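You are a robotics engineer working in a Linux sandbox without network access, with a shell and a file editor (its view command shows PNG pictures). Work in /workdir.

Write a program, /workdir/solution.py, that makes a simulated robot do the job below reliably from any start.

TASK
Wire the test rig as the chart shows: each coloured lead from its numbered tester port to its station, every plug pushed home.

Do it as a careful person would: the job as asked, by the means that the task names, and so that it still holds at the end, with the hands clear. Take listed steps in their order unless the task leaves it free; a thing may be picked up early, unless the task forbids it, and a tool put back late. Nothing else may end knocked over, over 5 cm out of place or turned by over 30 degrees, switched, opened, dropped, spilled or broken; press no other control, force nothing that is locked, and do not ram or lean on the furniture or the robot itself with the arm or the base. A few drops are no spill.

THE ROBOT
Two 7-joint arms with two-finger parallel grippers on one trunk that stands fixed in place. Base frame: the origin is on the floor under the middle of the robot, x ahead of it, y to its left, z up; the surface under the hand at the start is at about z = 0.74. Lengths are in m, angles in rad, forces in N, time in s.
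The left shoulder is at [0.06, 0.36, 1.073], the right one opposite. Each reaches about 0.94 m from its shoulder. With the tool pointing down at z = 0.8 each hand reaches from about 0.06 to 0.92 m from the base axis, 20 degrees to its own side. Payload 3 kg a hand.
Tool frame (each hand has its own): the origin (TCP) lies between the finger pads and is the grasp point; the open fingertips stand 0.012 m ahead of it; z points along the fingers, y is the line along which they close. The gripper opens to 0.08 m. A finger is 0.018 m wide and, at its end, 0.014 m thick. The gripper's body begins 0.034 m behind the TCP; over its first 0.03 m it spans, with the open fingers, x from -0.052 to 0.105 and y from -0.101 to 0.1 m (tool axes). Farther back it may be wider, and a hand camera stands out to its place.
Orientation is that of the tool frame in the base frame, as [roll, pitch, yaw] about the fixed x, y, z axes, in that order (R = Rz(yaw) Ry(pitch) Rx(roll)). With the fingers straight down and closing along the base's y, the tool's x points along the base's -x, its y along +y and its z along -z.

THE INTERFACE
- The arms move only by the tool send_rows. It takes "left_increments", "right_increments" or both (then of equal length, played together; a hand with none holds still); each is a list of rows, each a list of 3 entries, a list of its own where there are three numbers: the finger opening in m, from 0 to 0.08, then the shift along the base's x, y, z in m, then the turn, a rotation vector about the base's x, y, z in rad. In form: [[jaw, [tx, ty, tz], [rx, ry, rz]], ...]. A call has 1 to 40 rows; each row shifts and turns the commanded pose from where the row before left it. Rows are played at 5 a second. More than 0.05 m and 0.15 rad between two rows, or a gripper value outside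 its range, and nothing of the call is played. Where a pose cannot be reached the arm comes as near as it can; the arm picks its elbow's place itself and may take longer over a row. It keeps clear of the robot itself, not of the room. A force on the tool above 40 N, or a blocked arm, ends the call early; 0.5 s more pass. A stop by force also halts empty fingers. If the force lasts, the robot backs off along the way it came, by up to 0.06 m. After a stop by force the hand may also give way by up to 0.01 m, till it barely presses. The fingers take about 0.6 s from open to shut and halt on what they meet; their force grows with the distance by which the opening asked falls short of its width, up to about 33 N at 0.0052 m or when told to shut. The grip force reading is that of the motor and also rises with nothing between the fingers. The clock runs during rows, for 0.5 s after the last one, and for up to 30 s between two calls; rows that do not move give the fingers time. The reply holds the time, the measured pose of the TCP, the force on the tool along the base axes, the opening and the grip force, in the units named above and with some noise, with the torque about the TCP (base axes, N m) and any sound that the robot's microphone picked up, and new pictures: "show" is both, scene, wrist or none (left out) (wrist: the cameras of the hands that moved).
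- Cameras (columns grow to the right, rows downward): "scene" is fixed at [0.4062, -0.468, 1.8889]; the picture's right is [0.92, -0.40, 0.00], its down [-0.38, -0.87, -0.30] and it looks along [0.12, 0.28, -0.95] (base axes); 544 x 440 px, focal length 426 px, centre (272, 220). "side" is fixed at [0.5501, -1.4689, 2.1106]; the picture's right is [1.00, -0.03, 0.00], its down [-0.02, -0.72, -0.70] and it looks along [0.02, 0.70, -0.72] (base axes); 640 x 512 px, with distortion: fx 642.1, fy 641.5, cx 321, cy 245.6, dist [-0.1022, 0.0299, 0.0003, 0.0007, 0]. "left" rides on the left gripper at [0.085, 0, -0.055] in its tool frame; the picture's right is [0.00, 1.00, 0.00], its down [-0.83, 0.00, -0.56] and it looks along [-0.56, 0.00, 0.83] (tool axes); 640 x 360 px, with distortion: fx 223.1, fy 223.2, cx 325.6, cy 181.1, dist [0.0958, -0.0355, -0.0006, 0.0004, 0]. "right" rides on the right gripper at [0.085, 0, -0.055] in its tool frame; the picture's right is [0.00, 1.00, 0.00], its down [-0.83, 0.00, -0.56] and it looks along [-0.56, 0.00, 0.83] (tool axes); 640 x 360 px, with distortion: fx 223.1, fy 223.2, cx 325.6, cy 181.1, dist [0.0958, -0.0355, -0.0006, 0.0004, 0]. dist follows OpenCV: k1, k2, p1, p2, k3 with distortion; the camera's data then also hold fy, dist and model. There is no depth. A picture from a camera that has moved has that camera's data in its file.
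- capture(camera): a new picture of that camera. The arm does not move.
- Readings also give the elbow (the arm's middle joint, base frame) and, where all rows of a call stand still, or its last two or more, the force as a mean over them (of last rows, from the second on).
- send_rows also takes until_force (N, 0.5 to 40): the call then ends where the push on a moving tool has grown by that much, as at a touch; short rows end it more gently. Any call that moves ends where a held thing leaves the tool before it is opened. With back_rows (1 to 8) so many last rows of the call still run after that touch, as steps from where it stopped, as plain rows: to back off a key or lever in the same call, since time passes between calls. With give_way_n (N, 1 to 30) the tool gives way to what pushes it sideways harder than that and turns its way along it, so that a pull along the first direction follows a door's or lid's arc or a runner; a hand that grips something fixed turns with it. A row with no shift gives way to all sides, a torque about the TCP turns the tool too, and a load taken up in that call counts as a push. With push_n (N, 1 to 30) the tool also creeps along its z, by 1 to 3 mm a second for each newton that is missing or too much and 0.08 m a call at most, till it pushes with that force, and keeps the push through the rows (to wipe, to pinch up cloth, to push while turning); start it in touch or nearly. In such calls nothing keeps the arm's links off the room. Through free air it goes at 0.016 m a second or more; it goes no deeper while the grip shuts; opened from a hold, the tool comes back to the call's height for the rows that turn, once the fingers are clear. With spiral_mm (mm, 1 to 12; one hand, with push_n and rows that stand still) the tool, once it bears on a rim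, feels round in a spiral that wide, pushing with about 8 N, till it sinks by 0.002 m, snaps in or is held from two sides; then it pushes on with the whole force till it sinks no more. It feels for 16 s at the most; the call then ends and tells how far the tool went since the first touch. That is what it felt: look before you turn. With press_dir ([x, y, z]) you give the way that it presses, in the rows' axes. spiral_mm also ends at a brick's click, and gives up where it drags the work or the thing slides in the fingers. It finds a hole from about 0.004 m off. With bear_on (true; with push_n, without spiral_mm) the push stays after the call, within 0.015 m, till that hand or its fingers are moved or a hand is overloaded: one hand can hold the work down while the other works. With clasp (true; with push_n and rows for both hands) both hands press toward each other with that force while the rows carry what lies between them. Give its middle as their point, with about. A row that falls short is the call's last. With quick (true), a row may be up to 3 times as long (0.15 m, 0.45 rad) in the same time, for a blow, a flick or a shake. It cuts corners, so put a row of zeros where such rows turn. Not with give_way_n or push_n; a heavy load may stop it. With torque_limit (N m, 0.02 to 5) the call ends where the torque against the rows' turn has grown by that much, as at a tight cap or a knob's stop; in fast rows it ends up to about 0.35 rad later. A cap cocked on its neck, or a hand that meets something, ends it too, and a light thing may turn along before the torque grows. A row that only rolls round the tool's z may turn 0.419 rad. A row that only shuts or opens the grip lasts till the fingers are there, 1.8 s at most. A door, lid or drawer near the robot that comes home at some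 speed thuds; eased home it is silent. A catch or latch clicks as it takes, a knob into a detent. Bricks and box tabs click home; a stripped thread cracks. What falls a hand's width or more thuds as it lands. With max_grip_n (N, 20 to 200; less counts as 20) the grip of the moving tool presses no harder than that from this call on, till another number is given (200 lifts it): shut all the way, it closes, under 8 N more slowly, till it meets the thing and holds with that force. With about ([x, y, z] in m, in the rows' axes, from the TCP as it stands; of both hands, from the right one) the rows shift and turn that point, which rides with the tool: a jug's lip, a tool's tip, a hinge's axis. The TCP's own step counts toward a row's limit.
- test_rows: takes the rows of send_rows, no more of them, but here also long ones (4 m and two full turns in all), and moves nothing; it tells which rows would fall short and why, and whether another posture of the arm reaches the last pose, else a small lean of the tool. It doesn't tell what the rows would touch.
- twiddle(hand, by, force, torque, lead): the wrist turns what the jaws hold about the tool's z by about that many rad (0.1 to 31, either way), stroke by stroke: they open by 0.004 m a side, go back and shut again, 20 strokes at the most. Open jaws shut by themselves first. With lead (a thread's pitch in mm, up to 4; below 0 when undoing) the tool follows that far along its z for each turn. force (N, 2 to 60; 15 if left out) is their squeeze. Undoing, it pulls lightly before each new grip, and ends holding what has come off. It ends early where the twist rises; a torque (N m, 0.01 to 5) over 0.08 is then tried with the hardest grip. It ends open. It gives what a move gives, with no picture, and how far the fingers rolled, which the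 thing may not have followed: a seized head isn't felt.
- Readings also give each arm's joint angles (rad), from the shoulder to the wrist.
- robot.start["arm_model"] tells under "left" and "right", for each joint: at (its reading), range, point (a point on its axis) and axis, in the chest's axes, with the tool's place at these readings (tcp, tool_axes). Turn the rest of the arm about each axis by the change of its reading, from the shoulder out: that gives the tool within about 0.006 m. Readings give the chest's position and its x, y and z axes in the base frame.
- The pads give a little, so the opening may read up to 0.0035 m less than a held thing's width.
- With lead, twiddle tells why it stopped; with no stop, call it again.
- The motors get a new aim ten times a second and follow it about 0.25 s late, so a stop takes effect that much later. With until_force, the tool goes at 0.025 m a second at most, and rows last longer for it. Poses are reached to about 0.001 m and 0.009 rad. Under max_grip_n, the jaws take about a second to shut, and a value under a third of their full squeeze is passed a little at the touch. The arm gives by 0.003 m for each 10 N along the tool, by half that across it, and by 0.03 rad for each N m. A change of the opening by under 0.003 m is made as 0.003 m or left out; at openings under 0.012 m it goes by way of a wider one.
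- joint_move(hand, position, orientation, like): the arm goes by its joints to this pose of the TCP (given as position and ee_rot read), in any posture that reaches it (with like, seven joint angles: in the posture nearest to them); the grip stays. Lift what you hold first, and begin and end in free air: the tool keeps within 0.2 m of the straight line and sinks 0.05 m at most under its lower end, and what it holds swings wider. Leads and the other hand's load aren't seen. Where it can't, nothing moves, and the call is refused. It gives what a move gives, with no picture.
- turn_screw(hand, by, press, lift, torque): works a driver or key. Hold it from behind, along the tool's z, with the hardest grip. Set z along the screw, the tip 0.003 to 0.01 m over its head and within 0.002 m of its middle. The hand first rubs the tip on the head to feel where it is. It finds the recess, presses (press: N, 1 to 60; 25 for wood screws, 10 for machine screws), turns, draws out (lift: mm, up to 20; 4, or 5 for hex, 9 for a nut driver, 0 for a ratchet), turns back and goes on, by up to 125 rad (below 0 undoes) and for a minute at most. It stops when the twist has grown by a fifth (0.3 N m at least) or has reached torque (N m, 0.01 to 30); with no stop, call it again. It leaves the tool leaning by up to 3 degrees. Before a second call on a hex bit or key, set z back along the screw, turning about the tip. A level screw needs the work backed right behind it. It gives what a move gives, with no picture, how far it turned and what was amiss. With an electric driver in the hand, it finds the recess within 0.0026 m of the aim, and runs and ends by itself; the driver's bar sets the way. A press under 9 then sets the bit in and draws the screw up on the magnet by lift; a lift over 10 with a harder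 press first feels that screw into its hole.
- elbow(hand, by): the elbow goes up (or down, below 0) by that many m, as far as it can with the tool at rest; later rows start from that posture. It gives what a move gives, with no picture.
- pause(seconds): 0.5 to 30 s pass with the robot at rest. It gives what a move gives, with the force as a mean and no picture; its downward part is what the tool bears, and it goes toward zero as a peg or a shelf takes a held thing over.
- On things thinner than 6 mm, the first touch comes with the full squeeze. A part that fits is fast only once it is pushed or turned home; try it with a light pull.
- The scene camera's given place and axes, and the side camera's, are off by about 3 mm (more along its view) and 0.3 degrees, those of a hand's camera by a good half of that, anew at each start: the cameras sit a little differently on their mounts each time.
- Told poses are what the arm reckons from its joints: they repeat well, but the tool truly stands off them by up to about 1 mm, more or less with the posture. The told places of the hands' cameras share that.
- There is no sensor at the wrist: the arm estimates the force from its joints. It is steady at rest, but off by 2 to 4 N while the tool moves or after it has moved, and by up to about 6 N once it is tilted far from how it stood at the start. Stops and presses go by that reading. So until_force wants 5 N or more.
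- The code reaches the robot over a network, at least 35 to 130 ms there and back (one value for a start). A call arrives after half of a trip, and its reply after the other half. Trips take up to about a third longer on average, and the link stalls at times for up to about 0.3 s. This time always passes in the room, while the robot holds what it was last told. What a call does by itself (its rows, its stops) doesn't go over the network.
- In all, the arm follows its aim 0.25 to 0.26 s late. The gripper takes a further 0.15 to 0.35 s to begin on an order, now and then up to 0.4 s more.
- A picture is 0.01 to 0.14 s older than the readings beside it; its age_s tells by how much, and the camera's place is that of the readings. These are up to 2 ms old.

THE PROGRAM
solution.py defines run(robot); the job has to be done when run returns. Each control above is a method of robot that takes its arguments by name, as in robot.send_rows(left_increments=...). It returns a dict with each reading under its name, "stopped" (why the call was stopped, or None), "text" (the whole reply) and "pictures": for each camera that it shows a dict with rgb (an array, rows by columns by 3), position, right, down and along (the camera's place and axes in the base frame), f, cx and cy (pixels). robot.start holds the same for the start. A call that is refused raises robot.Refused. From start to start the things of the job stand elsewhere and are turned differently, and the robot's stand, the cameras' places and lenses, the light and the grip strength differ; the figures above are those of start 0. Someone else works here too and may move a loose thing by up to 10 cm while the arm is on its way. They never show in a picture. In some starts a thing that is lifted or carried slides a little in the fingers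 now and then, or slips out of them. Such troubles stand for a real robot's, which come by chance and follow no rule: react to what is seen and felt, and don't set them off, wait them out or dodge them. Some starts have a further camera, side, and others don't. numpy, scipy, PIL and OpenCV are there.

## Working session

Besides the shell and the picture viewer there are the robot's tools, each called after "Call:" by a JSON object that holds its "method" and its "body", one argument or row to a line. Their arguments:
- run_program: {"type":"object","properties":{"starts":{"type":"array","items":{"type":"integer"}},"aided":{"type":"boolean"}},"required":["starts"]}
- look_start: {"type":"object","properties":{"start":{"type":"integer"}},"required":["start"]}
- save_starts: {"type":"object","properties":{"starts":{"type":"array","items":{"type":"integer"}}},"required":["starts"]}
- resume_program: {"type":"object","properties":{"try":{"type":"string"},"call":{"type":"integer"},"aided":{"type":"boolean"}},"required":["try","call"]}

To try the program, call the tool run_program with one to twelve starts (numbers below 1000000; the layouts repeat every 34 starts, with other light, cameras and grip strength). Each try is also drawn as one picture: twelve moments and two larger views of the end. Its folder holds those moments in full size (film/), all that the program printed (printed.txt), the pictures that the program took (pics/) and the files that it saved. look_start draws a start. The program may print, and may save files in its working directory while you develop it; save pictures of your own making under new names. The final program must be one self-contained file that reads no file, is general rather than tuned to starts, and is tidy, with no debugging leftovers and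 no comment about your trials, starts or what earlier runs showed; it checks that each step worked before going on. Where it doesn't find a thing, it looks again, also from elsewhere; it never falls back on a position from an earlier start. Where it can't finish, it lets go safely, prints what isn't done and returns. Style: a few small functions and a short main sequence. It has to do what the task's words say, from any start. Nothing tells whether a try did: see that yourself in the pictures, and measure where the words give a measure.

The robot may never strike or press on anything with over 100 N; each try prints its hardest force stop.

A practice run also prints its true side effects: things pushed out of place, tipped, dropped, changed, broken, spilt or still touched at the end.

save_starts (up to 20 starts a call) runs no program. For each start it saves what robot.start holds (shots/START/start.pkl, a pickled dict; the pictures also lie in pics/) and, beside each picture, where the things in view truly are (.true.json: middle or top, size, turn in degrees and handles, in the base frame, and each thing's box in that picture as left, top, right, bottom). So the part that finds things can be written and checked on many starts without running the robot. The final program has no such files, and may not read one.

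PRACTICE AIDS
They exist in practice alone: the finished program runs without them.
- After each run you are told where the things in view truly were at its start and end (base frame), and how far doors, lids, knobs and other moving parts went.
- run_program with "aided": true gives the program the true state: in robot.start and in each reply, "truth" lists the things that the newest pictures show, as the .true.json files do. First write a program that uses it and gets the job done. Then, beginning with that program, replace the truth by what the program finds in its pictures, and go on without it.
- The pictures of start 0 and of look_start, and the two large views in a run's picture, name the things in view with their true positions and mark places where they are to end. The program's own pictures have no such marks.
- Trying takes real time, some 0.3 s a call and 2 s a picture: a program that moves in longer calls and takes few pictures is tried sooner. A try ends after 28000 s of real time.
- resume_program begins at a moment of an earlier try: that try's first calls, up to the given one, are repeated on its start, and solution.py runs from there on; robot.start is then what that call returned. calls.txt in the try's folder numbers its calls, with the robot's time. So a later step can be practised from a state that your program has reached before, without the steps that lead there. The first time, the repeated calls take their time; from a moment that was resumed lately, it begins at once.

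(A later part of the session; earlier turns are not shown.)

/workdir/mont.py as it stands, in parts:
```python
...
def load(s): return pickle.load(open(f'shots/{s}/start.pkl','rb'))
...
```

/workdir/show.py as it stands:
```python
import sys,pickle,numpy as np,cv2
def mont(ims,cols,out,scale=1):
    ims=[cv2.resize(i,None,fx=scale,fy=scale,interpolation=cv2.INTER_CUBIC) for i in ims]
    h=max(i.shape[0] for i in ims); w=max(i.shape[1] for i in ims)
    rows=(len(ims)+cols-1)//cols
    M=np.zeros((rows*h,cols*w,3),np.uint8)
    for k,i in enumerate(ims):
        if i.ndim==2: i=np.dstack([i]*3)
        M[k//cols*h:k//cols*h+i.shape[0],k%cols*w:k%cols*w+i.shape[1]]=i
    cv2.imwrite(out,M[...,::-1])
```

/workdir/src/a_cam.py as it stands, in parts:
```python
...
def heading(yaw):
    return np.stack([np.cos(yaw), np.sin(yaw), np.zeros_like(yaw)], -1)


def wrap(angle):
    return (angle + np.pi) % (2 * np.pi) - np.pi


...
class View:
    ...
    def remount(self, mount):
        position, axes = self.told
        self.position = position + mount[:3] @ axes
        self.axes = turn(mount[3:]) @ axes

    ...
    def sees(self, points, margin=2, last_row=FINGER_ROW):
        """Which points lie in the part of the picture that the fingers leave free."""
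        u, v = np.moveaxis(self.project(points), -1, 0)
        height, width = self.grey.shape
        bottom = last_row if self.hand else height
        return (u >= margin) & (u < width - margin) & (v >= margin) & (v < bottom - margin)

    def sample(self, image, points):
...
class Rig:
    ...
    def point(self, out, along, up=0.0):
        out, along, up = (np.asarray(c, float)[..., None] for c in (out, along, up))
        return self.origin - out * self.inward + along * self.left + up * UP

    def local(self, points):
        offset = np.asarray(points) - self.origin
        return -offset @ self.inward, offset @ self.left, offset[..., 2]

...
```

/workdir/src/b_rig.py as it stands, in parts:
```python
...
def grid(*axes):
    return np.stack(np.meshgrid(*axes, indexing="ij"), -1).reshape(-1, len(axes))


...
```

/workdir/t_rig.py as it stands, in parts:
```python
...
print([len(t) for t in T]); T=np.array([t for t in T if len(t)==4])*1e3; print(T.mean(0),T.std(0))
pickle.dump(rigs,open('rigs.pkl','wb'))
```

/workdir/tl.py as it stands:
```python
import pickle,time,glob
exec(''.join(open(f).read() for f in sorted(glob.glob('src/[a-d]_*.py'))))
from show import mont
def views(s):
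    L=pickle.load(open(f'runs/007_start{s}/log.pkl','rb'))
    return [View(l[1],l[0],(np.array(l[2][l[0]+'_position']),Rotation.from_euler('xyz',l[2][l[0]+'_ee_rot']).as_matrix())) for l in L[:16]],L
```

```bash
cd /workdir; cat > t2.py <<'E'
exec(open('tl.py').read())
H=np.zeros((12*2,180))
out=[]
for s in range(12):
    V,L=views(s); p,m=pickle.load(open('rigs.pkl','rb'))[s]; rig=Rig(*p)
    for h in (0,1):
        px=[];
        for v in V[h:10:2]:
            o,u=np.mgrid[.03:.4:.002,-.55:.5:.002]; P=rig.point(o,u,.005); ok=v.sees(P)
            px.append(v.sample(v.rgb,P[ok]))
        px=np.concatenate(px).astype(np.float32); med=np.median(px,0)
        q=px/med*med.mean()
        hsv=cv2.cvtColor(q[None]/255,cv2.COLOR_RGB2HSV)[0]; ch=q.max(1)-q.min(1)
        k=(ch>35)&(hsv[:,1]>.35)
        H[s*2+h]=np.histogram(hsv[k,0],180,(0,360))[0]
        w=(hsv[:,1]<.2)&(q.min(1)>med.mean()*1.6)
        print(s,h,med,np.percentile(px.mean(1),[1,97]).round(),np.percentile(q[w].mean(1),[25,50,90]).round() if w.any() else '',np.percentile(ch[hsv[:,2]*255<med.mean()*1.3],[50,99]).round())
im=(255*np.sqrt(H/H.max(1,keepdims=True))).astype(np.uint8); im=cv2.resize(np.roll(im,15,1),None,fx=8,fy=12,interpolation=0); im=np.dstack([im]*3)
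for a in range(-30,330,10): cv2.putText(im,str(a),((a+30)*4,12),0,.35,(255,255,0))
cv2.imwrite('v/a.png',im)
E
python3 t2.py
```

```text
0 0 [65. 64. 64.] [ 46. 103.] [134. 163. 216.] [ 1. 28.]
0 1 [66. 63. 63.] [ 40. 101.] [146. 181. 221.] [ 2. 29.]
1 0 [65. 64. 64.] [43. 98.] [130. 156. 207.] [ 2. 26.]
1 1 [68. 66. 67.] [48. 84.] [135. 157. 197.] [ 1. 23.]
2 0 [60. 61. 63.] [ 41. 100.] [132. 159. 216.] [ 1. 25.]
2 1 [67. 68. 69.] [ 47. 102.] [153. 187. 237.] [ 1. 27.]
3 0 [85. 84. 87.] [ 56. 118.] [187. 227. 255.] [ 1. 39.]
3 1 [74. 74. 77.] [ 54. 104.] [164. 197. 242.] [ 1. 25.]
4 0 [56. 57. 58.] [40. 82.] [112. 133. 165.] [ 1. 23.]
4 1 [75. 75. 76.] [51. 99.] [170. 211. 252.] [ 1. 26.]
5 0 [63. 60. 60.] [39. 90.] [138. 180. 209.] [ 2. 25.]
5 1 [63. 62. 56.] [ 40. 101.] [136. 168. 211.] [ 2. 24.]
6 0 [61. 58. 58.] [36. 93.] [133. 158. 188.] [ 1. 29.]
6 1 [69. 71. 73.] [ 43. 108.] [160. 191. 239.] [ 2. 31.]
7 0 [71. 69. 68.] [45. 94.] [146. 171. 207.] [ 1. 31.]
7 1 [64. 64. 62.] [40. 94.] [139. 171. 224.] [ 1. 29.]
8 0 [65. 67. 67.] [ 44. 114.] [147. 190. 246.] [ 1. 30.]
8 1 [73. 72. 73.] [ 47. 117.] [164. 200. 249.] [ 1. 32.]
9 0 [74. 71. 68.] [ 51. 109.] [153. 188. 228.] [ 2. 28.]
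9 1 [75. 73. 71.] [ 49. 117.] [166. 200. 238.] [ 2. 34.]
10 0 [71. 74. 79.] [ 50. 119.] [175. 214. 242.] [ 2. 33.]
10 1 [69. 71. 78.] [ 49. 113.] [165. 198. 237.] [ 2. 30.]
11 0 [59. 56. 57.] [37. 87.] [116. 144. 193.] [ 1. 25.]
11 1 [59. 62. 66.] [41. 97.] [141. 173. 222.] [ 1. 26.]
```

View /workdir/v/a.png

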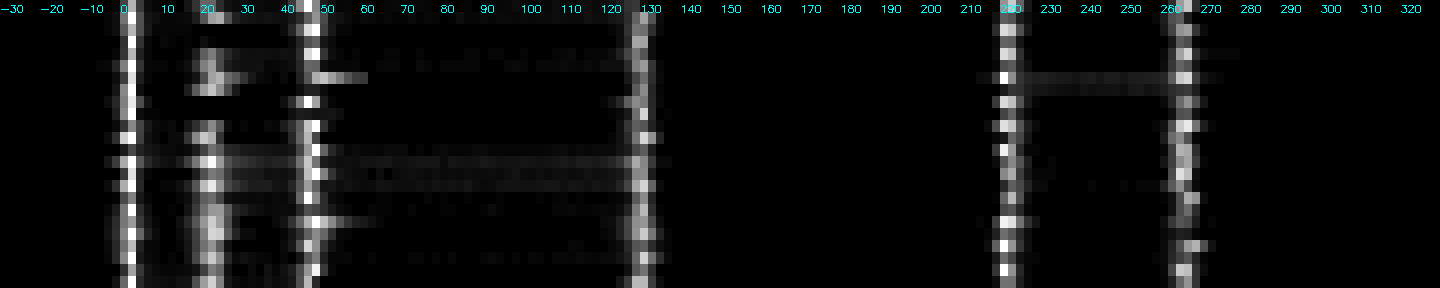

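```bash
cd /workdir; cat > src/c_leads.py <<'E'


HUES = {"red": 1, "orange": 21, "yellow": 47, "green": 128, "blue": 220, "purple": 264}
COLOURS = list(HUES) + ["white"]
BODY_R, BODY_HALF, PLUG_HALF = 0.007, 0.013, 0.023
MAP_CELL = 0.0015
MAP_OUT, MAP_ALONG = np.mgrid[0.004:0.52:MAP_CELL, -0.72:0.68:MAP_CELL]


def colour_layers(view, rig):
    """Per pixel, how surely it shows each lead colour (0 to 1), and last whether it shows the dark bench."""
    probes = rig.point(*grid(np.arange(0.02, 0.4, 0.01), np.arange(-0.55, 0.5, 0.01)).T)
    probes = probes[view.sees(probes)]
    rgb = view.rgb.astype(np.float32)
    bench = np.median(view.sample(rgb, probes) if len(probes) > 20 else rgb[:100].reshape(-1, 3), 0)
    rgb /= np.maximum(bench, 1)
    hue, saturation, _ = cv2.split(cv2.cvtColor(rgb, cv2.COLOR_RGB2HSV))
    chroma = rgb.max(2) - rgb.min(2)
    miss = abs((hue[..., None] - np.array(list(HUES.values()), np.float32) + 180) % 360 - 180)
    nearest = (miss == miss.min(2, keepdims=True)) & (miss < 22)
    tinted = nearest * (np.clip((chroma - 0.2) / 0.7, 0, 1) * (saturation > 0.22))[..., None]
    white = np.clip((rgb.min(2) - 1.35) / 0.7, 0, 1) * (saturation <= 0.22)
    dark = (chroma < 0.2) & (rgb.max(2) < 1.4)
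    return np.dstack([tinted, white, dark]).astype(np.float32)


def plug_templates(colour):
    yaws = np.arange(48) * np.pi / 24
    out, along = np.mgrid[-24:25, -24:25] * MAP_CELL
    for yaw in yaws:
        a, b = -out * np.cos(yaw) + along * np.sin(yaw), abs(out * np.sin(yaw) + along * np.cos(yaw))
        body = (abs(a) < 0.012) & (b < 0.006)
        tail = (a < -0.013) & (a > -0.029) & (b < 0.003)
        flank = (a > -0.022) & (a < 0.014) & (b > 0.0105) & (b < 0.014)
        nose = (a > 0.017) & (a < 0.033) & (b < 0.007)
        if colour == "white":
            nose &= (a > 0.026) | (b > 0.005)
        parts = ((body, 0.8), (tail, 0.2), (flank, -0.5), (nose, -0.3))
        yield yaw, sum(weight * part / part.sum() for part, weight in parts).astype(np.float32)


class Plug:
    def __init__(self, colour, centre, yaw, score):
        self.colour, self.centre, self.yaw, self.score = colour, centre, wrap(yaw), score


class BenchMap:
    """The bench seen from above, pieced together from several pictures."""

    def __init__(self, views, rig):
        self.rig = rig
        points = rig.point(MAP_OUT, MAP_ALONG, 0.006)
        total = np.zeros(MAP_OUT.shape + (len(COLOURS) + 1,), np.float32)
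        weight = np.zeros(MAP_OUT.shape, np.float32)
        for view in views:
            seen = view.sees(points)
            sight = view.position - points[seen]
            share = (sight[:, 2] ** 2 / np.linalg.norm(sight, axis=1) ** 3) ** 5
            layers = colour_layers(view, rig)
            total[seen] += share[:, None] * np.hstack([view.sample(layers[..., k:k + 4].copy(), points[seen]) for k in (0, 4)])
            weight[seen] += share
        self.seen = weight > 0
        layers = total / np.maximum(weight, 1e-20)[..., None]
        self.dark = layers[..., -1] > 0.5
        self.layers = layers[..., :-1]

    def outline(self):
        """Where the bench is: the hull of the dark top in front of the tester."""
        labels, _ = ndimage.label(ndimage.binary_opening(self.dark, iterations=3))
        near = labels[(MAP_OUT < 0.3) & (abs(MAP_ALONG) < 0.3)]
        cells = np.argwhere(np.isin(labels, np.unique(near[near > 0])))
        bench = cv2.fillConvexPoly(np.zeros(MAP_OUT.shape, np.uint8), cv2.convexHull(cells[:, ::-1].astype(np.int32)), 1)
        return cv2.erode(bench, np.ones((5, 5), np.uint8)) > 0

    def layer(self, colour):
        return self.layers[..., COLOURS.index(colour)]

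    def plugs(self, colour):
        """Loose plugs of that colour, the surest first."""
        own = self.layer(colour)
        thick = cv2.blur(own, (7, 7))
        peaks = np.argwhere((thick > 0.6) & (thick >= cv2.dilate(thick, np.ones((9, 9))) - 0.02))
        padded = np.pad(own, 36)
        templates = list(plug_templates(colour))
        found, tried = [], []
        for peak in peaks[np.argsort(-thick[tuple(peaks.T)])]:
            if len(tried) >= 12 or any(np.hypot(*(peak - other)) < 8 for other in tried):
                continue
            tried.append(peak)
            patch = padded[peak[0]:peak[0] + 73, peak[1]:peak[1] + 73]
            scores = np.array([cv2.matchTemplate(patch, template, cv2.TM_CCORR) for _, template in templates])
            k, row, col = np.unravel_index(np.argmax(scores), scores.shape)
            out, along = (peak + [row - 12, col - 12]) * MAP_CELL + [MAP_OUT[0, 0], MAP_ALONG[0, 0]]
            found.append(Plug(colour, self.rig.point(out, along, BODY_R), self.rig.yaw + templates[k][0], scores.max()))
        kept = []
        for plug in sorted(found, key=lambda p: -p.score):
            if plug.score > 0.6 and all(np.linalg.norm(plug.centre - other.centre) > 0.02 for other in kept):
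                kept.append(plug)
        return kept
E
cat >> tl.py <<'E'
PAL=np.array([[255,40,40],[255,140,20],[240,220,0],[30,200,60],[50,110,255],[170,70,240],[255,255,255]],float)
def drawmap(M,plugs=()):
    im=(M.layers@PAL+M.seen[...,None]*25+M.dark[...,None]*15).clip(0,255).astype(np.uint8)
    im=np.ascontiguousarray(im[:,::-1]); W=im.shape[1]
    def px(o,u): return (int(round(W-1-(u-MAP_ALONG[0,0])/MAP_CELL)),int(round((o-MAP_OUT[0,0])/MAP_CELL)))
    for u in SOCKETS: cv2.line(im,px(.004,u),px(.02,u),(0,255,255),2)
    for o in (.1,.2,.3,.4): cv2.line(im,px(o,-.72),px(o,.68),(0,70,70),1)
    for p in plugs:
        o,u,_=M.rig.local(p.centre); o2,u2,_=M.rig.local(p.centre+heading(p.yaw)*.04)
        cv2.line(im,px(o,u),px(o2,u2),(0,255,255),1); cv2.putText(im,'%d'%(p.score*100),px(o-.012,u+.012),0,.4,(200,200,200))
    return im
def calibrated(s):
    V,L=views(s); p,m=pickle.load(open('rigs.pkl','rb'))[s]
    for v in V: v.remount(m[v.hand])
    return V,L,Rig(*p)
E
cat > t3.py <<'E'
exec(open('tl.py').read())
ims=[]
for s in range(12):
    V,L,rig=calibrated(s); t=time.time()
    M=BenchMap(V[2:10],rig); b=M.outline(); M.layers*=b[...,None]; t1=time.time()
    P=[p for c in COLOURS for p in M.plugs(c)]
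    print(s,len(P),round(t1-t,1),round(time.time()-t1,1),'bench',MAP_OUT[b].max().round(3),MAP_ALONG[b].min().round(3),MAP_ALONG[b].max().round(3),'out',sorted(int(rig.local(p.centre)[0]*1e3) for p in P))
    ims.append(drawmap(M,P)[:300,50:-50])
mont(ims,2,'v/a.png',1)
E
python3 t3.py
```

```text
0 34 1.1 1.6 bench 0.466 -0.61 0.612 out [72, 77, 78, 81, 89, 92, 93, 94, 95, 96, 101, 103, 109, 125, 128, 130, 131, 134, 137, 139, 163, 207, 211, 215, 221, 224, 227, 233, 235, 242, 257, 261, 263, 265]
1 25 1.0 1.2 bench 0.49 -0.61 0.61 out [87, 92, 99, 104, 106, 125, 128, 148, 152, 155, 164, 167, 201, 209, 211, 221, 227, 239, 250, 269, 270, 286, 289, 289, 292]
2 31 1.1 1.3 bench 0.49 -0.612 0.612 out [73, 74, 74, 77, 125, 131, 134, 134, 138, 147, 148, 148, 151, 167, 173, 182, 183, 194, 202, 209, 209, 220, 221, 257, 260, 262, 266, 274, 277, 295, 301]
3 28 1.0 1.4 bench 0.464 -0.612 0.606 out [26, 29, 39, 41, 44, 44, 53, 92, 98, 99, 119, 120, 155, 160, 187, 209, 268, 274, 275, 277, 277, 278, 286, 292, 296, 296, 302, 307]
4 26 1.0 1.2 bench 0.492 -0.613 0.612 out [74, 79, 80, 94, 105, 116, 119, 161, 173, 178, 182, 184, 185, 203, 206, 239, 252, 279, 279, 280, 284, 284, 287, 311, 316, 316]
5 34 1.1 1.5 bench 0.462 -0.613 0.61 out [26, 26, 31, 38, 41, 49, 50, 59, 60, 74, 76, 114, 117, 122, 140, 146, 167, 188, 190, 239, 247, 257, 259, 281, 281, 286, 286, 287, 290, 292, 304, 314, 320, 349]
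6 32 1.1 1.3 bench 0.462 -0.612 0.612 out [29, 44, 46, 50, 50, 54, 59, 61, 68, 70, 83, 83, 86, 86, 88, 97, 103, 109, 110, 121, 139, 143, 148, 158, 162, 170, 199, 200, 239, 239, 249, 253]
7 32 1.0 1.5 bench 0.468 -0.61 0.615 out [29, 35, 38, 41, 41, 41, 50, 53, 53, 79, 82, 83, 86, 97, 110, 125, 131, 143, 188, 190, 197, 205, 217, 221, 221, 302, 307, 322, 329, 340, 355, 356]
8 27 1.0 1.4 bench 0.466 -0.613 0.615 out [30, 36, 41, 44, 62, 66, 68, 75, 77, 80, 92, 110, 121, 127, 137, 203, 203, 216, 217, 236, 238, 249, 260, 260, 265, 266, 268]
9 28 1.0 1.2 bench 0.49 -0.613 0.608 out [79, 80, 84, 88, 95, 98, 98, 132, 170, 199, 203, 205, 207, 209, 224, 226, 226, 227, 241, 243, 289, 317, 317, 326, 337, 340, 355, 356]
10 25 1.0 1.1 bench 0.466 -0.612 0.616 out [38, 48, 50, 53, 83, 88, 110, 120, 136, 143, 146, 166, 194, 197, 203, 239, 256, 278, 281, 283, 290, 290, 311, 314, 353]
11 30 1.0 1.3 bench 0.466 -0.61 0.614 out [40, 56, 80, 96, 98, 107, 110, 120, 125, 134, 138, 139, 155, 155, 156, 187, 191, 266, 267, 273, 275, 289, 294, 302, 304, 313, 322, 323, 335, 337]
```

View /workdir/v/a.png

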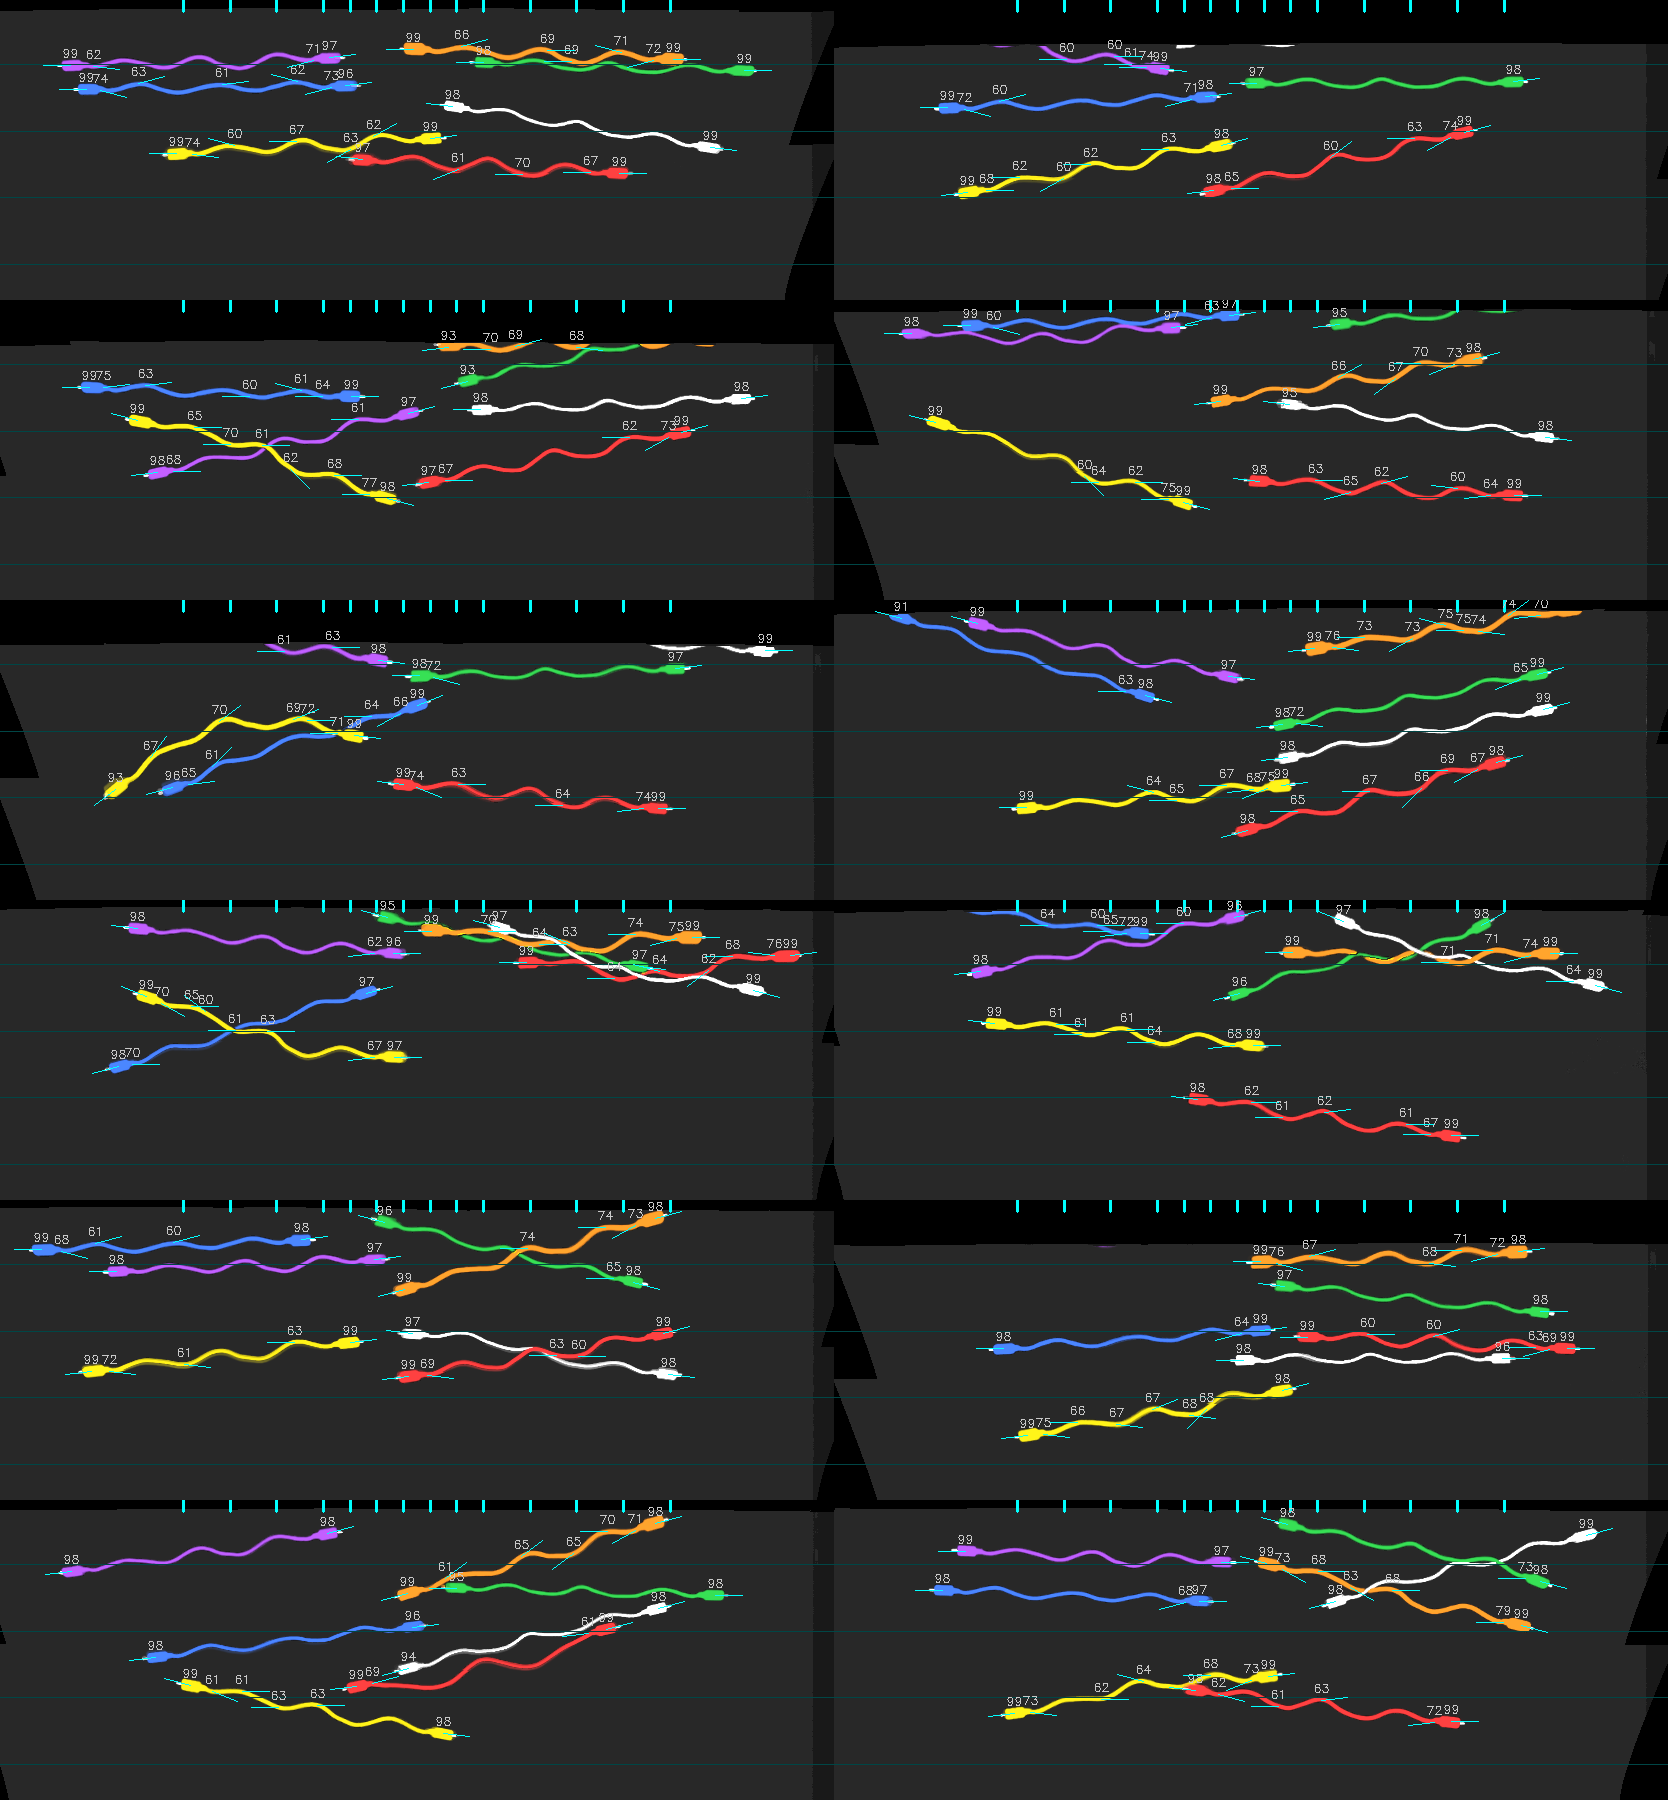

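```bash
cd /workdir; ls; echo; cat src/a_cam.py src/b_rig.py src/c_leads.py
```

```text
geo.py
lib0.py
mont.py
pics
rigs.pkl
runs
shots
show.py
solution.py
src
start0
t2.py
t3.py
t_rig.py
tl.py
v

import cv2
import numpy as np
from scipy import ndimage, optimize
from scipy.spatial.transform import Rotation

TABLE_Z = 0.74
UP = np.array([0.0, 0.0, 1.0])
PORTS = 0.12 - 0.04 * np.arange(7)
STATIONS = np.array([0.33, 0.26, 0.19, -0.19, -0.26, -0.33, -0.40])
SOCKETS = np.concatenate([PORTS, STATIONS])
SOCKET_Z = 0.04
FINGER_ROW = 238
FINGERTIP = np.array([0.009, 0.0518, 0.0096])
CELL = 0.0004


def unit(v):
    return v / np.linalg.norm(v, axis=-1, keepdims=True)


def heading(yaw):
    return np.stack([np.cos(yaw), np.sin(yaw), np.zeros_like(yaw)], -1)


def wrap(angle):
    return (angle + np.pi) % (2 * np.pi) - np.pi


def turn(rotvec):
    return Rotation.from_rotvec(rotvec).as_matrix()


class View:
    """One picture with its camera model; `mount` corrects the camera's told place and axes."""

    def __init__(self, picture, hand=None, tool=None, mount=np.zeros(6)):
        self.rgb = np.asarray(picture["rgb"])
        self.hand, self.tool = hand, tool
        self.told = (np.array(picture["position"], float),
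                     np.array([picture["right"], picture["down"], picture["along"]], float))
        self.focal = np.array([picture["f"], picture.get("fy", picture["f"])], float)
        self.centre = np.array([picture["cx"], picture["cy"]], float)
        self.dist = np.array(picture.get("dist", np.zeros(5)), float)
        self.grey = self.rgb.astype(np.float32).mean(2)
        self.remount(mount)

    def remount(self, mount):
        position, axes = self.told
        self.position = position + mount[:3] @ axes
        self.axes = turn(mount[3:]) @ axes

    def project(self, points):
        local = (np.asarray(points, float) - self.position) @ self.axes.T
        depth = np.maximum(local[..., 2], 1e-4)
        x, y = local[..., 0] / depth, local[..., 1] / depth
        k1, k2, p1, p2, k3 = self.dist
        r2 = np.minimum(x * x + y * y, 2.6)
        gain = 1 + r2 * (k1 + r2 * (k2 + r2 * k3))
        u = x * gain + 2 * p1 * x * y + p2 * (r2 + 2 * x * x)
        v = y * gain + p1 * (r2 + 2 * y * y) + 2 * p2 * x * y
        return np.stack([u, v], -1) * self.focal + self.centre

    def sees(self, points, margin=2, last_row=FINGER_ROW):
        """Which points lie in the part of the picture that the fingers leave free."""
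        u, v = np.moveaxis(self.project(points), -1, 0)
        height, width = self.grey.shape
        bottom = last_row if self.hand else height
        return (u >= margin) & (u < width - margin) & (v >= margin) & (v < bottom - margin)

    def sample(self, image, points):
        pixels = np.clip(self.project(points), -9, 9999).astype(np.float32)
        flat = pixels.reshape(-1, 2)
        pad = -len(flat) % 1024
        grid = np.concatenate([flat, np.zeros((pad, 2), np.float32)]).reshape(-1, 1024, 2)
        values = cv2.remap(image, grid, None, cv2.INTER_LINEAR, borderMode=cv2.BORDER_REPLICATE)
        return values.reshape((-1,) + image.shape[2:])[:len(flat)].reshape(pixels.shape[:-1] + image.shape[2:])


class Rig:
    """Frame of the socket row: `out` from its face, `along` to the left of port 4, `up` from the bench."""

    def __init__(self, x, y, z, yaw):
        self.origin = np.array([x, y, z])
        self.yaw = yaw
        self.inward = heading(yaw)
        self.left = np.cross(UP, self.inward)

    def point(self, out, along, up=0.0):
        out, along, up = (np.asarray(c, float)[..., None] for c in (out, along, up))
        return self.origin - out * self.inward + along * self.left + up * UP

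    def local(self, points):
        offset = np.asarray(points) - self.origin
        return -offset @ self.inward, offset @ self.left, offset[..., 2]

    def socket(self, index):
        return self.point(0, SOCKETS[index], SOCKET_Z)


def rig_contrast(views, poses):
    """How well the light station faces and the dark tester face and bench fit each (x, y, yaw)."""
    faces = [s + side for s in STATIONS for side in (-0.02, 0.02)]
    light = [(0, s, z) for s in faces for z in (0.008, 0.028)]
    dark = [(0.009, s, 0) for s in faces] + [(0, s, z) for s in (0.372, -0.442) for z in (0.008, 0.02, 0.03)]
    dark += [(0, s, z) for s in (-0.14, -0.13, -0.06, 0.06, 0.13, 0.14) for z in (0.008, 0.02)]
    out, along, up = np.array(light + dark).T
    weight = np.concatenate([np.full(len(light), 1 / len(light)), np.full(len(dark), -1 / len(dark))])
    x, y, yaw = poses.T[..., None]
    points = np.stack([x - out * np.cos(yaw) - along * np.sin(yaw), y - out * np.sin(yaw) + along * np.cos(yaw),
                       np.broadcast_to(TABLE_Z + up, x.shape[:1] + up.shape)], -1)
    total = np.zeros(points.shape[:2])
    count = np.zeros(points.shape[:2])
    for view in views:
        shade = np.log(cv2.GaussianBlur(view.rgb.min(2).astype(np.float32), (0, 0), 1) + 10)
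        shade = np.clip((shade - np.percentile(shade[:FINGER_ROW], 20)) / 0.6, 0, 1)
        seen = view.sees(points)
        total += seen * (view.sample(shade, points) - 0.5)
        count += seen
    return (total / np.maximum(count, 1)) @ weight


def grid(*axes):
    return np.stack(np.meshgrid(*axes, indexing="ij"), -1).reshape(-1, len(axes))


def rough_rig(views):
    poses = grid(np.arange(0.55, 0.98, 0.012), np.arange(-0.42, 0.25, 0.015), np.arange(-0.3, 0.301, 0.03))
    for step in (1, 0.3):
        best = poses[np.argmax(rig_contrast(views, poses))]
        poses = best + grid(*[np.linspace(-1, 1, 9)] * 3) * step * np.array([0.014, 0.018, 0.04])
    scores = rig_contrast(views, poses)
    x, y, yaw = poses[scores >= scores.max() - 0.01].mean(0)
    return Rig(x, y, TABLE_Z, yaw)


def locate(view, image, centre, across, down, template, mask, reach):
    """The pixel at which a flat pattern, expected at `centre` in the plane across/down, is seen, or None."""
    half = len(template) // 2
    span = half + int(reach / CELL)
    rows, cols = np.mgrid[-span:span + 1, -span:span + 1][..., None] * CELL
    patch = view.sample(image, centre + cols * across + rows * down)
    blur = 0.8 * np.linalg.norm(centre - view.position) / view.focal[0] / CELL
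    template = cv2.GaussianBlur(template.astype(np.float32), (0, 0), blur)
    match = cv2.matchTemplate(patch, template, cv2.TM_CCOEFF_NORMED, mask=mask.astype(np.float32))
    match = np.nan_to_num(match, posinf=0, neginf=0)
    row, col = np.unravel_index(np.argmax(match), match.shape)
    if match[row, col] < 0.8 or not (0 < row < len(match) - 1 and 0 < col < len(match) - 1):
        return None
    peak = [0.5 * (a - c) / (a - 2 * b + c - 1e-9)
            for a, b, c in (match[row - 1:row + 2, col], match[row, col - 1:col + 2])]
    shift = (np.array([row, col]) + peak + half - span) * CELL
    return view.project(centre + shift[1] * across + shift[0] * down)


def find_ring(view, rig, index, reach):
    """The pixel of an empty socket's ring, or None."""
    socket = rig.socket(index)
    if not view.sees(socket, 8, 250) or unit(socket - view.position) @ rig.inward < 0.55:
        return None
    radius = np.hypot(*np.mgrid[-28:29, -28:29]) * CELL
    ring, face = (1.0, 0.15) if index < len(PORTS) else (0.4, 1.0)
    template = np.where(radius < 0.0028, 0.0, np.where(radius < 0.008, ring, face))
    return locate(view, view.grey, socket, rig.left, UP, template, radius < 0.011, reach)


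def find_fingertips(views):
    """Marks for the light ends of one hand's open fingers; the darkest of several pictures hides the room."""
    view = views[0]
    darkest = np.min([v.rgb.min(2) for v in views], 0).astype(np.float32)
    down, across = np.mgrid[-15:16, -15:16] * CELL
    template = (abs(across) < 0.0026) & (down < 0.0001)
    position, axes = view.tool
    tips = [position + axes @ (FINGERTIP * [1, side, 1]) for side in (1, -1)]
    pixels = [locate(view, darkest, tip, axes[:, 1], axes[:, 2], template, np.ones_like(down), 0.009) for tip in tips]
    return [(view, tip, pixel) for tip, pixel in zip(tips, pixels) if pixel is not None]


def fit_rig(rig, rings, tips):
    """The rig's pose and the mounts of both hand cameras that best explain the rings and fingertips."""
    spread = np.tile([0.0012] * 3 + [0.002] * 3, 2)
    views = {mark[0] for mark in rings + tips}

    def residual(p):
        for view in views:
            view.remount(p[4:10] if view.hand == "left" else p[10:])
        trial = Rig(*p[:4])
        misses = [view.project(trial.socket(index)) - pixel for view, index, pixel in rings]
        misses += [4 * (view.project(tip) - pixel) for view, tip, pixel in tips]
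        return np.concatenate([np.ravel(misses) / 0.8, p[4:] / spread])

    start = np.concatenate([rig.origin, [rig.yaw], np.zeros(12)])
    best = optimize.least_squares(residual, start, x_scale=0.002, loss="soft_l1").x
    residual(best)
    return Rig(*best[:4]), {"left": best[4:10], "right": best[10:]}


HUES = {"red": 1, "orange": 21, "yellow": 47, "green": 128, "blue": 220, "purple": 264}
COLOURS = list(HUES) + ["white"]
BODY_R, BODY_HALF, PLUG_HALF = 0.007, 0.013, 0.023
MAP_CELL = 0.0015
MAP_OUT, MAP_ALONG = np.mgrid[0.004:0.52:MAP_CELL, -0.72:0.68:MAP_CELL]


def colour_layers(view, rig):
    """Per pixel, how surely it shows each lead colour (0 to 1), and last whether it shows the dark bench."""
    probes = rig.point(*grid(np.arange(0.02, 0.4, 0.01), np.arange(-0.55, 0.5, 0.01)).T)
    probes = probes[view.sees(probes)]
    rgb = view.rgb.astype(np.float32)
    bench = np.median(view.sample(rgb, probes) if len(probes) > 20 else rgb[:100].reshape(-1, 3), 0)
    rgb /= np.maximum(bench, 1)
    hue, saturation, _ = cv2.split(cv2.cvtColor(rgb, cv2.COLOR_RGB2HSV))
    chroma = rgb.max(2) - rgb.min(2)
    miss = abs((hue[..., None] - np.array(list(HUES.values()), np.float32) + 180) % 360 - 180)
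    nearest = (miss == miss.min(2, keepdims=True)) & (miss < 22)
    tinted = nearest * (np.clip((chroma - 0.2) / 0.7, 0, 1) * (saturation > 0.22))[..., None]
    white = np.clip((rgb.min(2) - 1.35) / 0.7, 0, 1) * (saturation <= 0.22)
    dark = (chroma < 0.2) & (rgb.max(2) < 1.4)
    return np.dstack([tinted, white, dark]).astype(np.float32)


def plug_templates(colour):
    yaws = np.arange(48) * np.pi / 24
    out, along = np.mgrid[-24:25, -24:25] * MAP_CELL
    for yaw in yaws:
        a, b = -out * np.cos(yaw) + along * np.sin(yaw), abs(out * np.sin(yaw) + along * np.cos(yaw))
        body = (abs(a) < 0.012) & (b < 0.006)
        tail = (a < -0.013) & (a > -0.029) & (b < 0.003)
        flank = (a > -0.022) & (a < 0.014) & (b > 0.0105) & (b < 0.014)
        nose = (a > 0.017) & (a < 0.033) & (b < 0.007)
        if colour == "white":
            nose &= (a > 0.026) | (b > 0.005)
        parts = ((body, 0.8), (tail, 0.2), (flank, -0.5), (nose, -0.3))
        yield yaw, sum(weight * part / part.sum() for part, weight in parts).astype(np.float32)


class Plug:
    def __init__(self, colour, centre, yaw, score):
        self.colour, self.centre, self.yaw, self.score = colour, centre, wrap(yaw), score


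class BenchMap:
    """The bench seen from above, pieced together from several pictures."""

    def __init__(self, views, rig):
        self.rig = rig
        points = rig.point(MAP_OUT, MAP_ALONG, 0.006)
        total = np.zeros(MAP_OUT.shape + (len(COLOURS) + 1,), np.float32)
        weight = np.zeros(MAP_OUT.shape, np.float32)
        for view in views:
            seen = view.sees(points)
            sight = view.position - points[seen]
            share = (sight[:, 2] ** 2 / np.linalg.norm(sight, axis=1) ** 3) ** 5
            layers = colour_layers(view, rig)
            total[seen] += share[:, None] * np.hstack([view.sample(layers[..., k:k + 4].copy(), points[seen]) for k in (0, 4)])
            weight[seen] += share
        self.seen = weight > 0
        layers = total / np.maximum(weight, 1e-20)[..., None]
        self.dark = layers[..., -1] > 0.5
        self.layers = layers[..., :-1]

    def outline(self):
        """Where the bench is: the hull of the dark top in front of the tester."""
        labels, _ = ndimage.label(ndimage.binary_opening(self.dark, iterations=3))
        near = labels[(MAP_OUT < 0.3) & (abs(MAP_ALONG) < 0.3)]
        cells = np.argwhere(np.isin(labels, np.unique(near[near > 0])))
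        bench = cv2.fillConvexPoly(np.zeros(MAP_OUT.shape, np.uint8), cv2.convexHull(cells[:, ::-1].astype(np.int32)), 1)
        return cv2.erode(bench, np.ones((5, 5), np.uint8)) > 0

    def layer(self, colour):
        return self.layers[..., COLOURS.index(colour)]

    def plugs(self, colour):
        """Loose plugs of that colour, the surest first."""
        own = self.layer(colour)
        thick = cv2.blur(own, (7, 7))
        peaks = np.argwhere((thick > 0.6) & (thick >= cv2.dilate(thick, np.ones((9, 9))) - 0.02))
        padded = np.pad(own, 36)
        templates = list(plug_templates(colour))
        found, tried = [], []
        for peak in peaks[np.argsort(-thick[tuple(peaks.T)])]:
            if len(tried) >= 12 or any(np.hypot(*(peak - other)) < 8 for other in tried):
                continue
            tried.append(peak)
            patch = padded[peak[0]:peak[0] + 73, peak[1]:peak[1] + 73]
            scores = np.array([cv2.matchTemplate(patch, template, cv2.TM_CCORR) for _, template in templates])
            k, row, col = np.unravel_index(np.argmax(scores), scores.shape)
            out, along = (peak + [row - 12, col - 12]) * MAP_CELL + [MAP_OUT[0, 0], MAP_ALONG[0, 0]]
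            found.append(Plug(colour, self.rig.point(out, along, BODY_R), self.rig.yaw + templates[k][0], scores.max()))
        kept = []
        for plug in sorted(found, key=lambda p: -p.score):
            if plug.score > 0.6 and all(np.linalg.norm(plug.centre - other.centre) > 0.02 for other in kept):
                kept.append(plug)
        return kept
```

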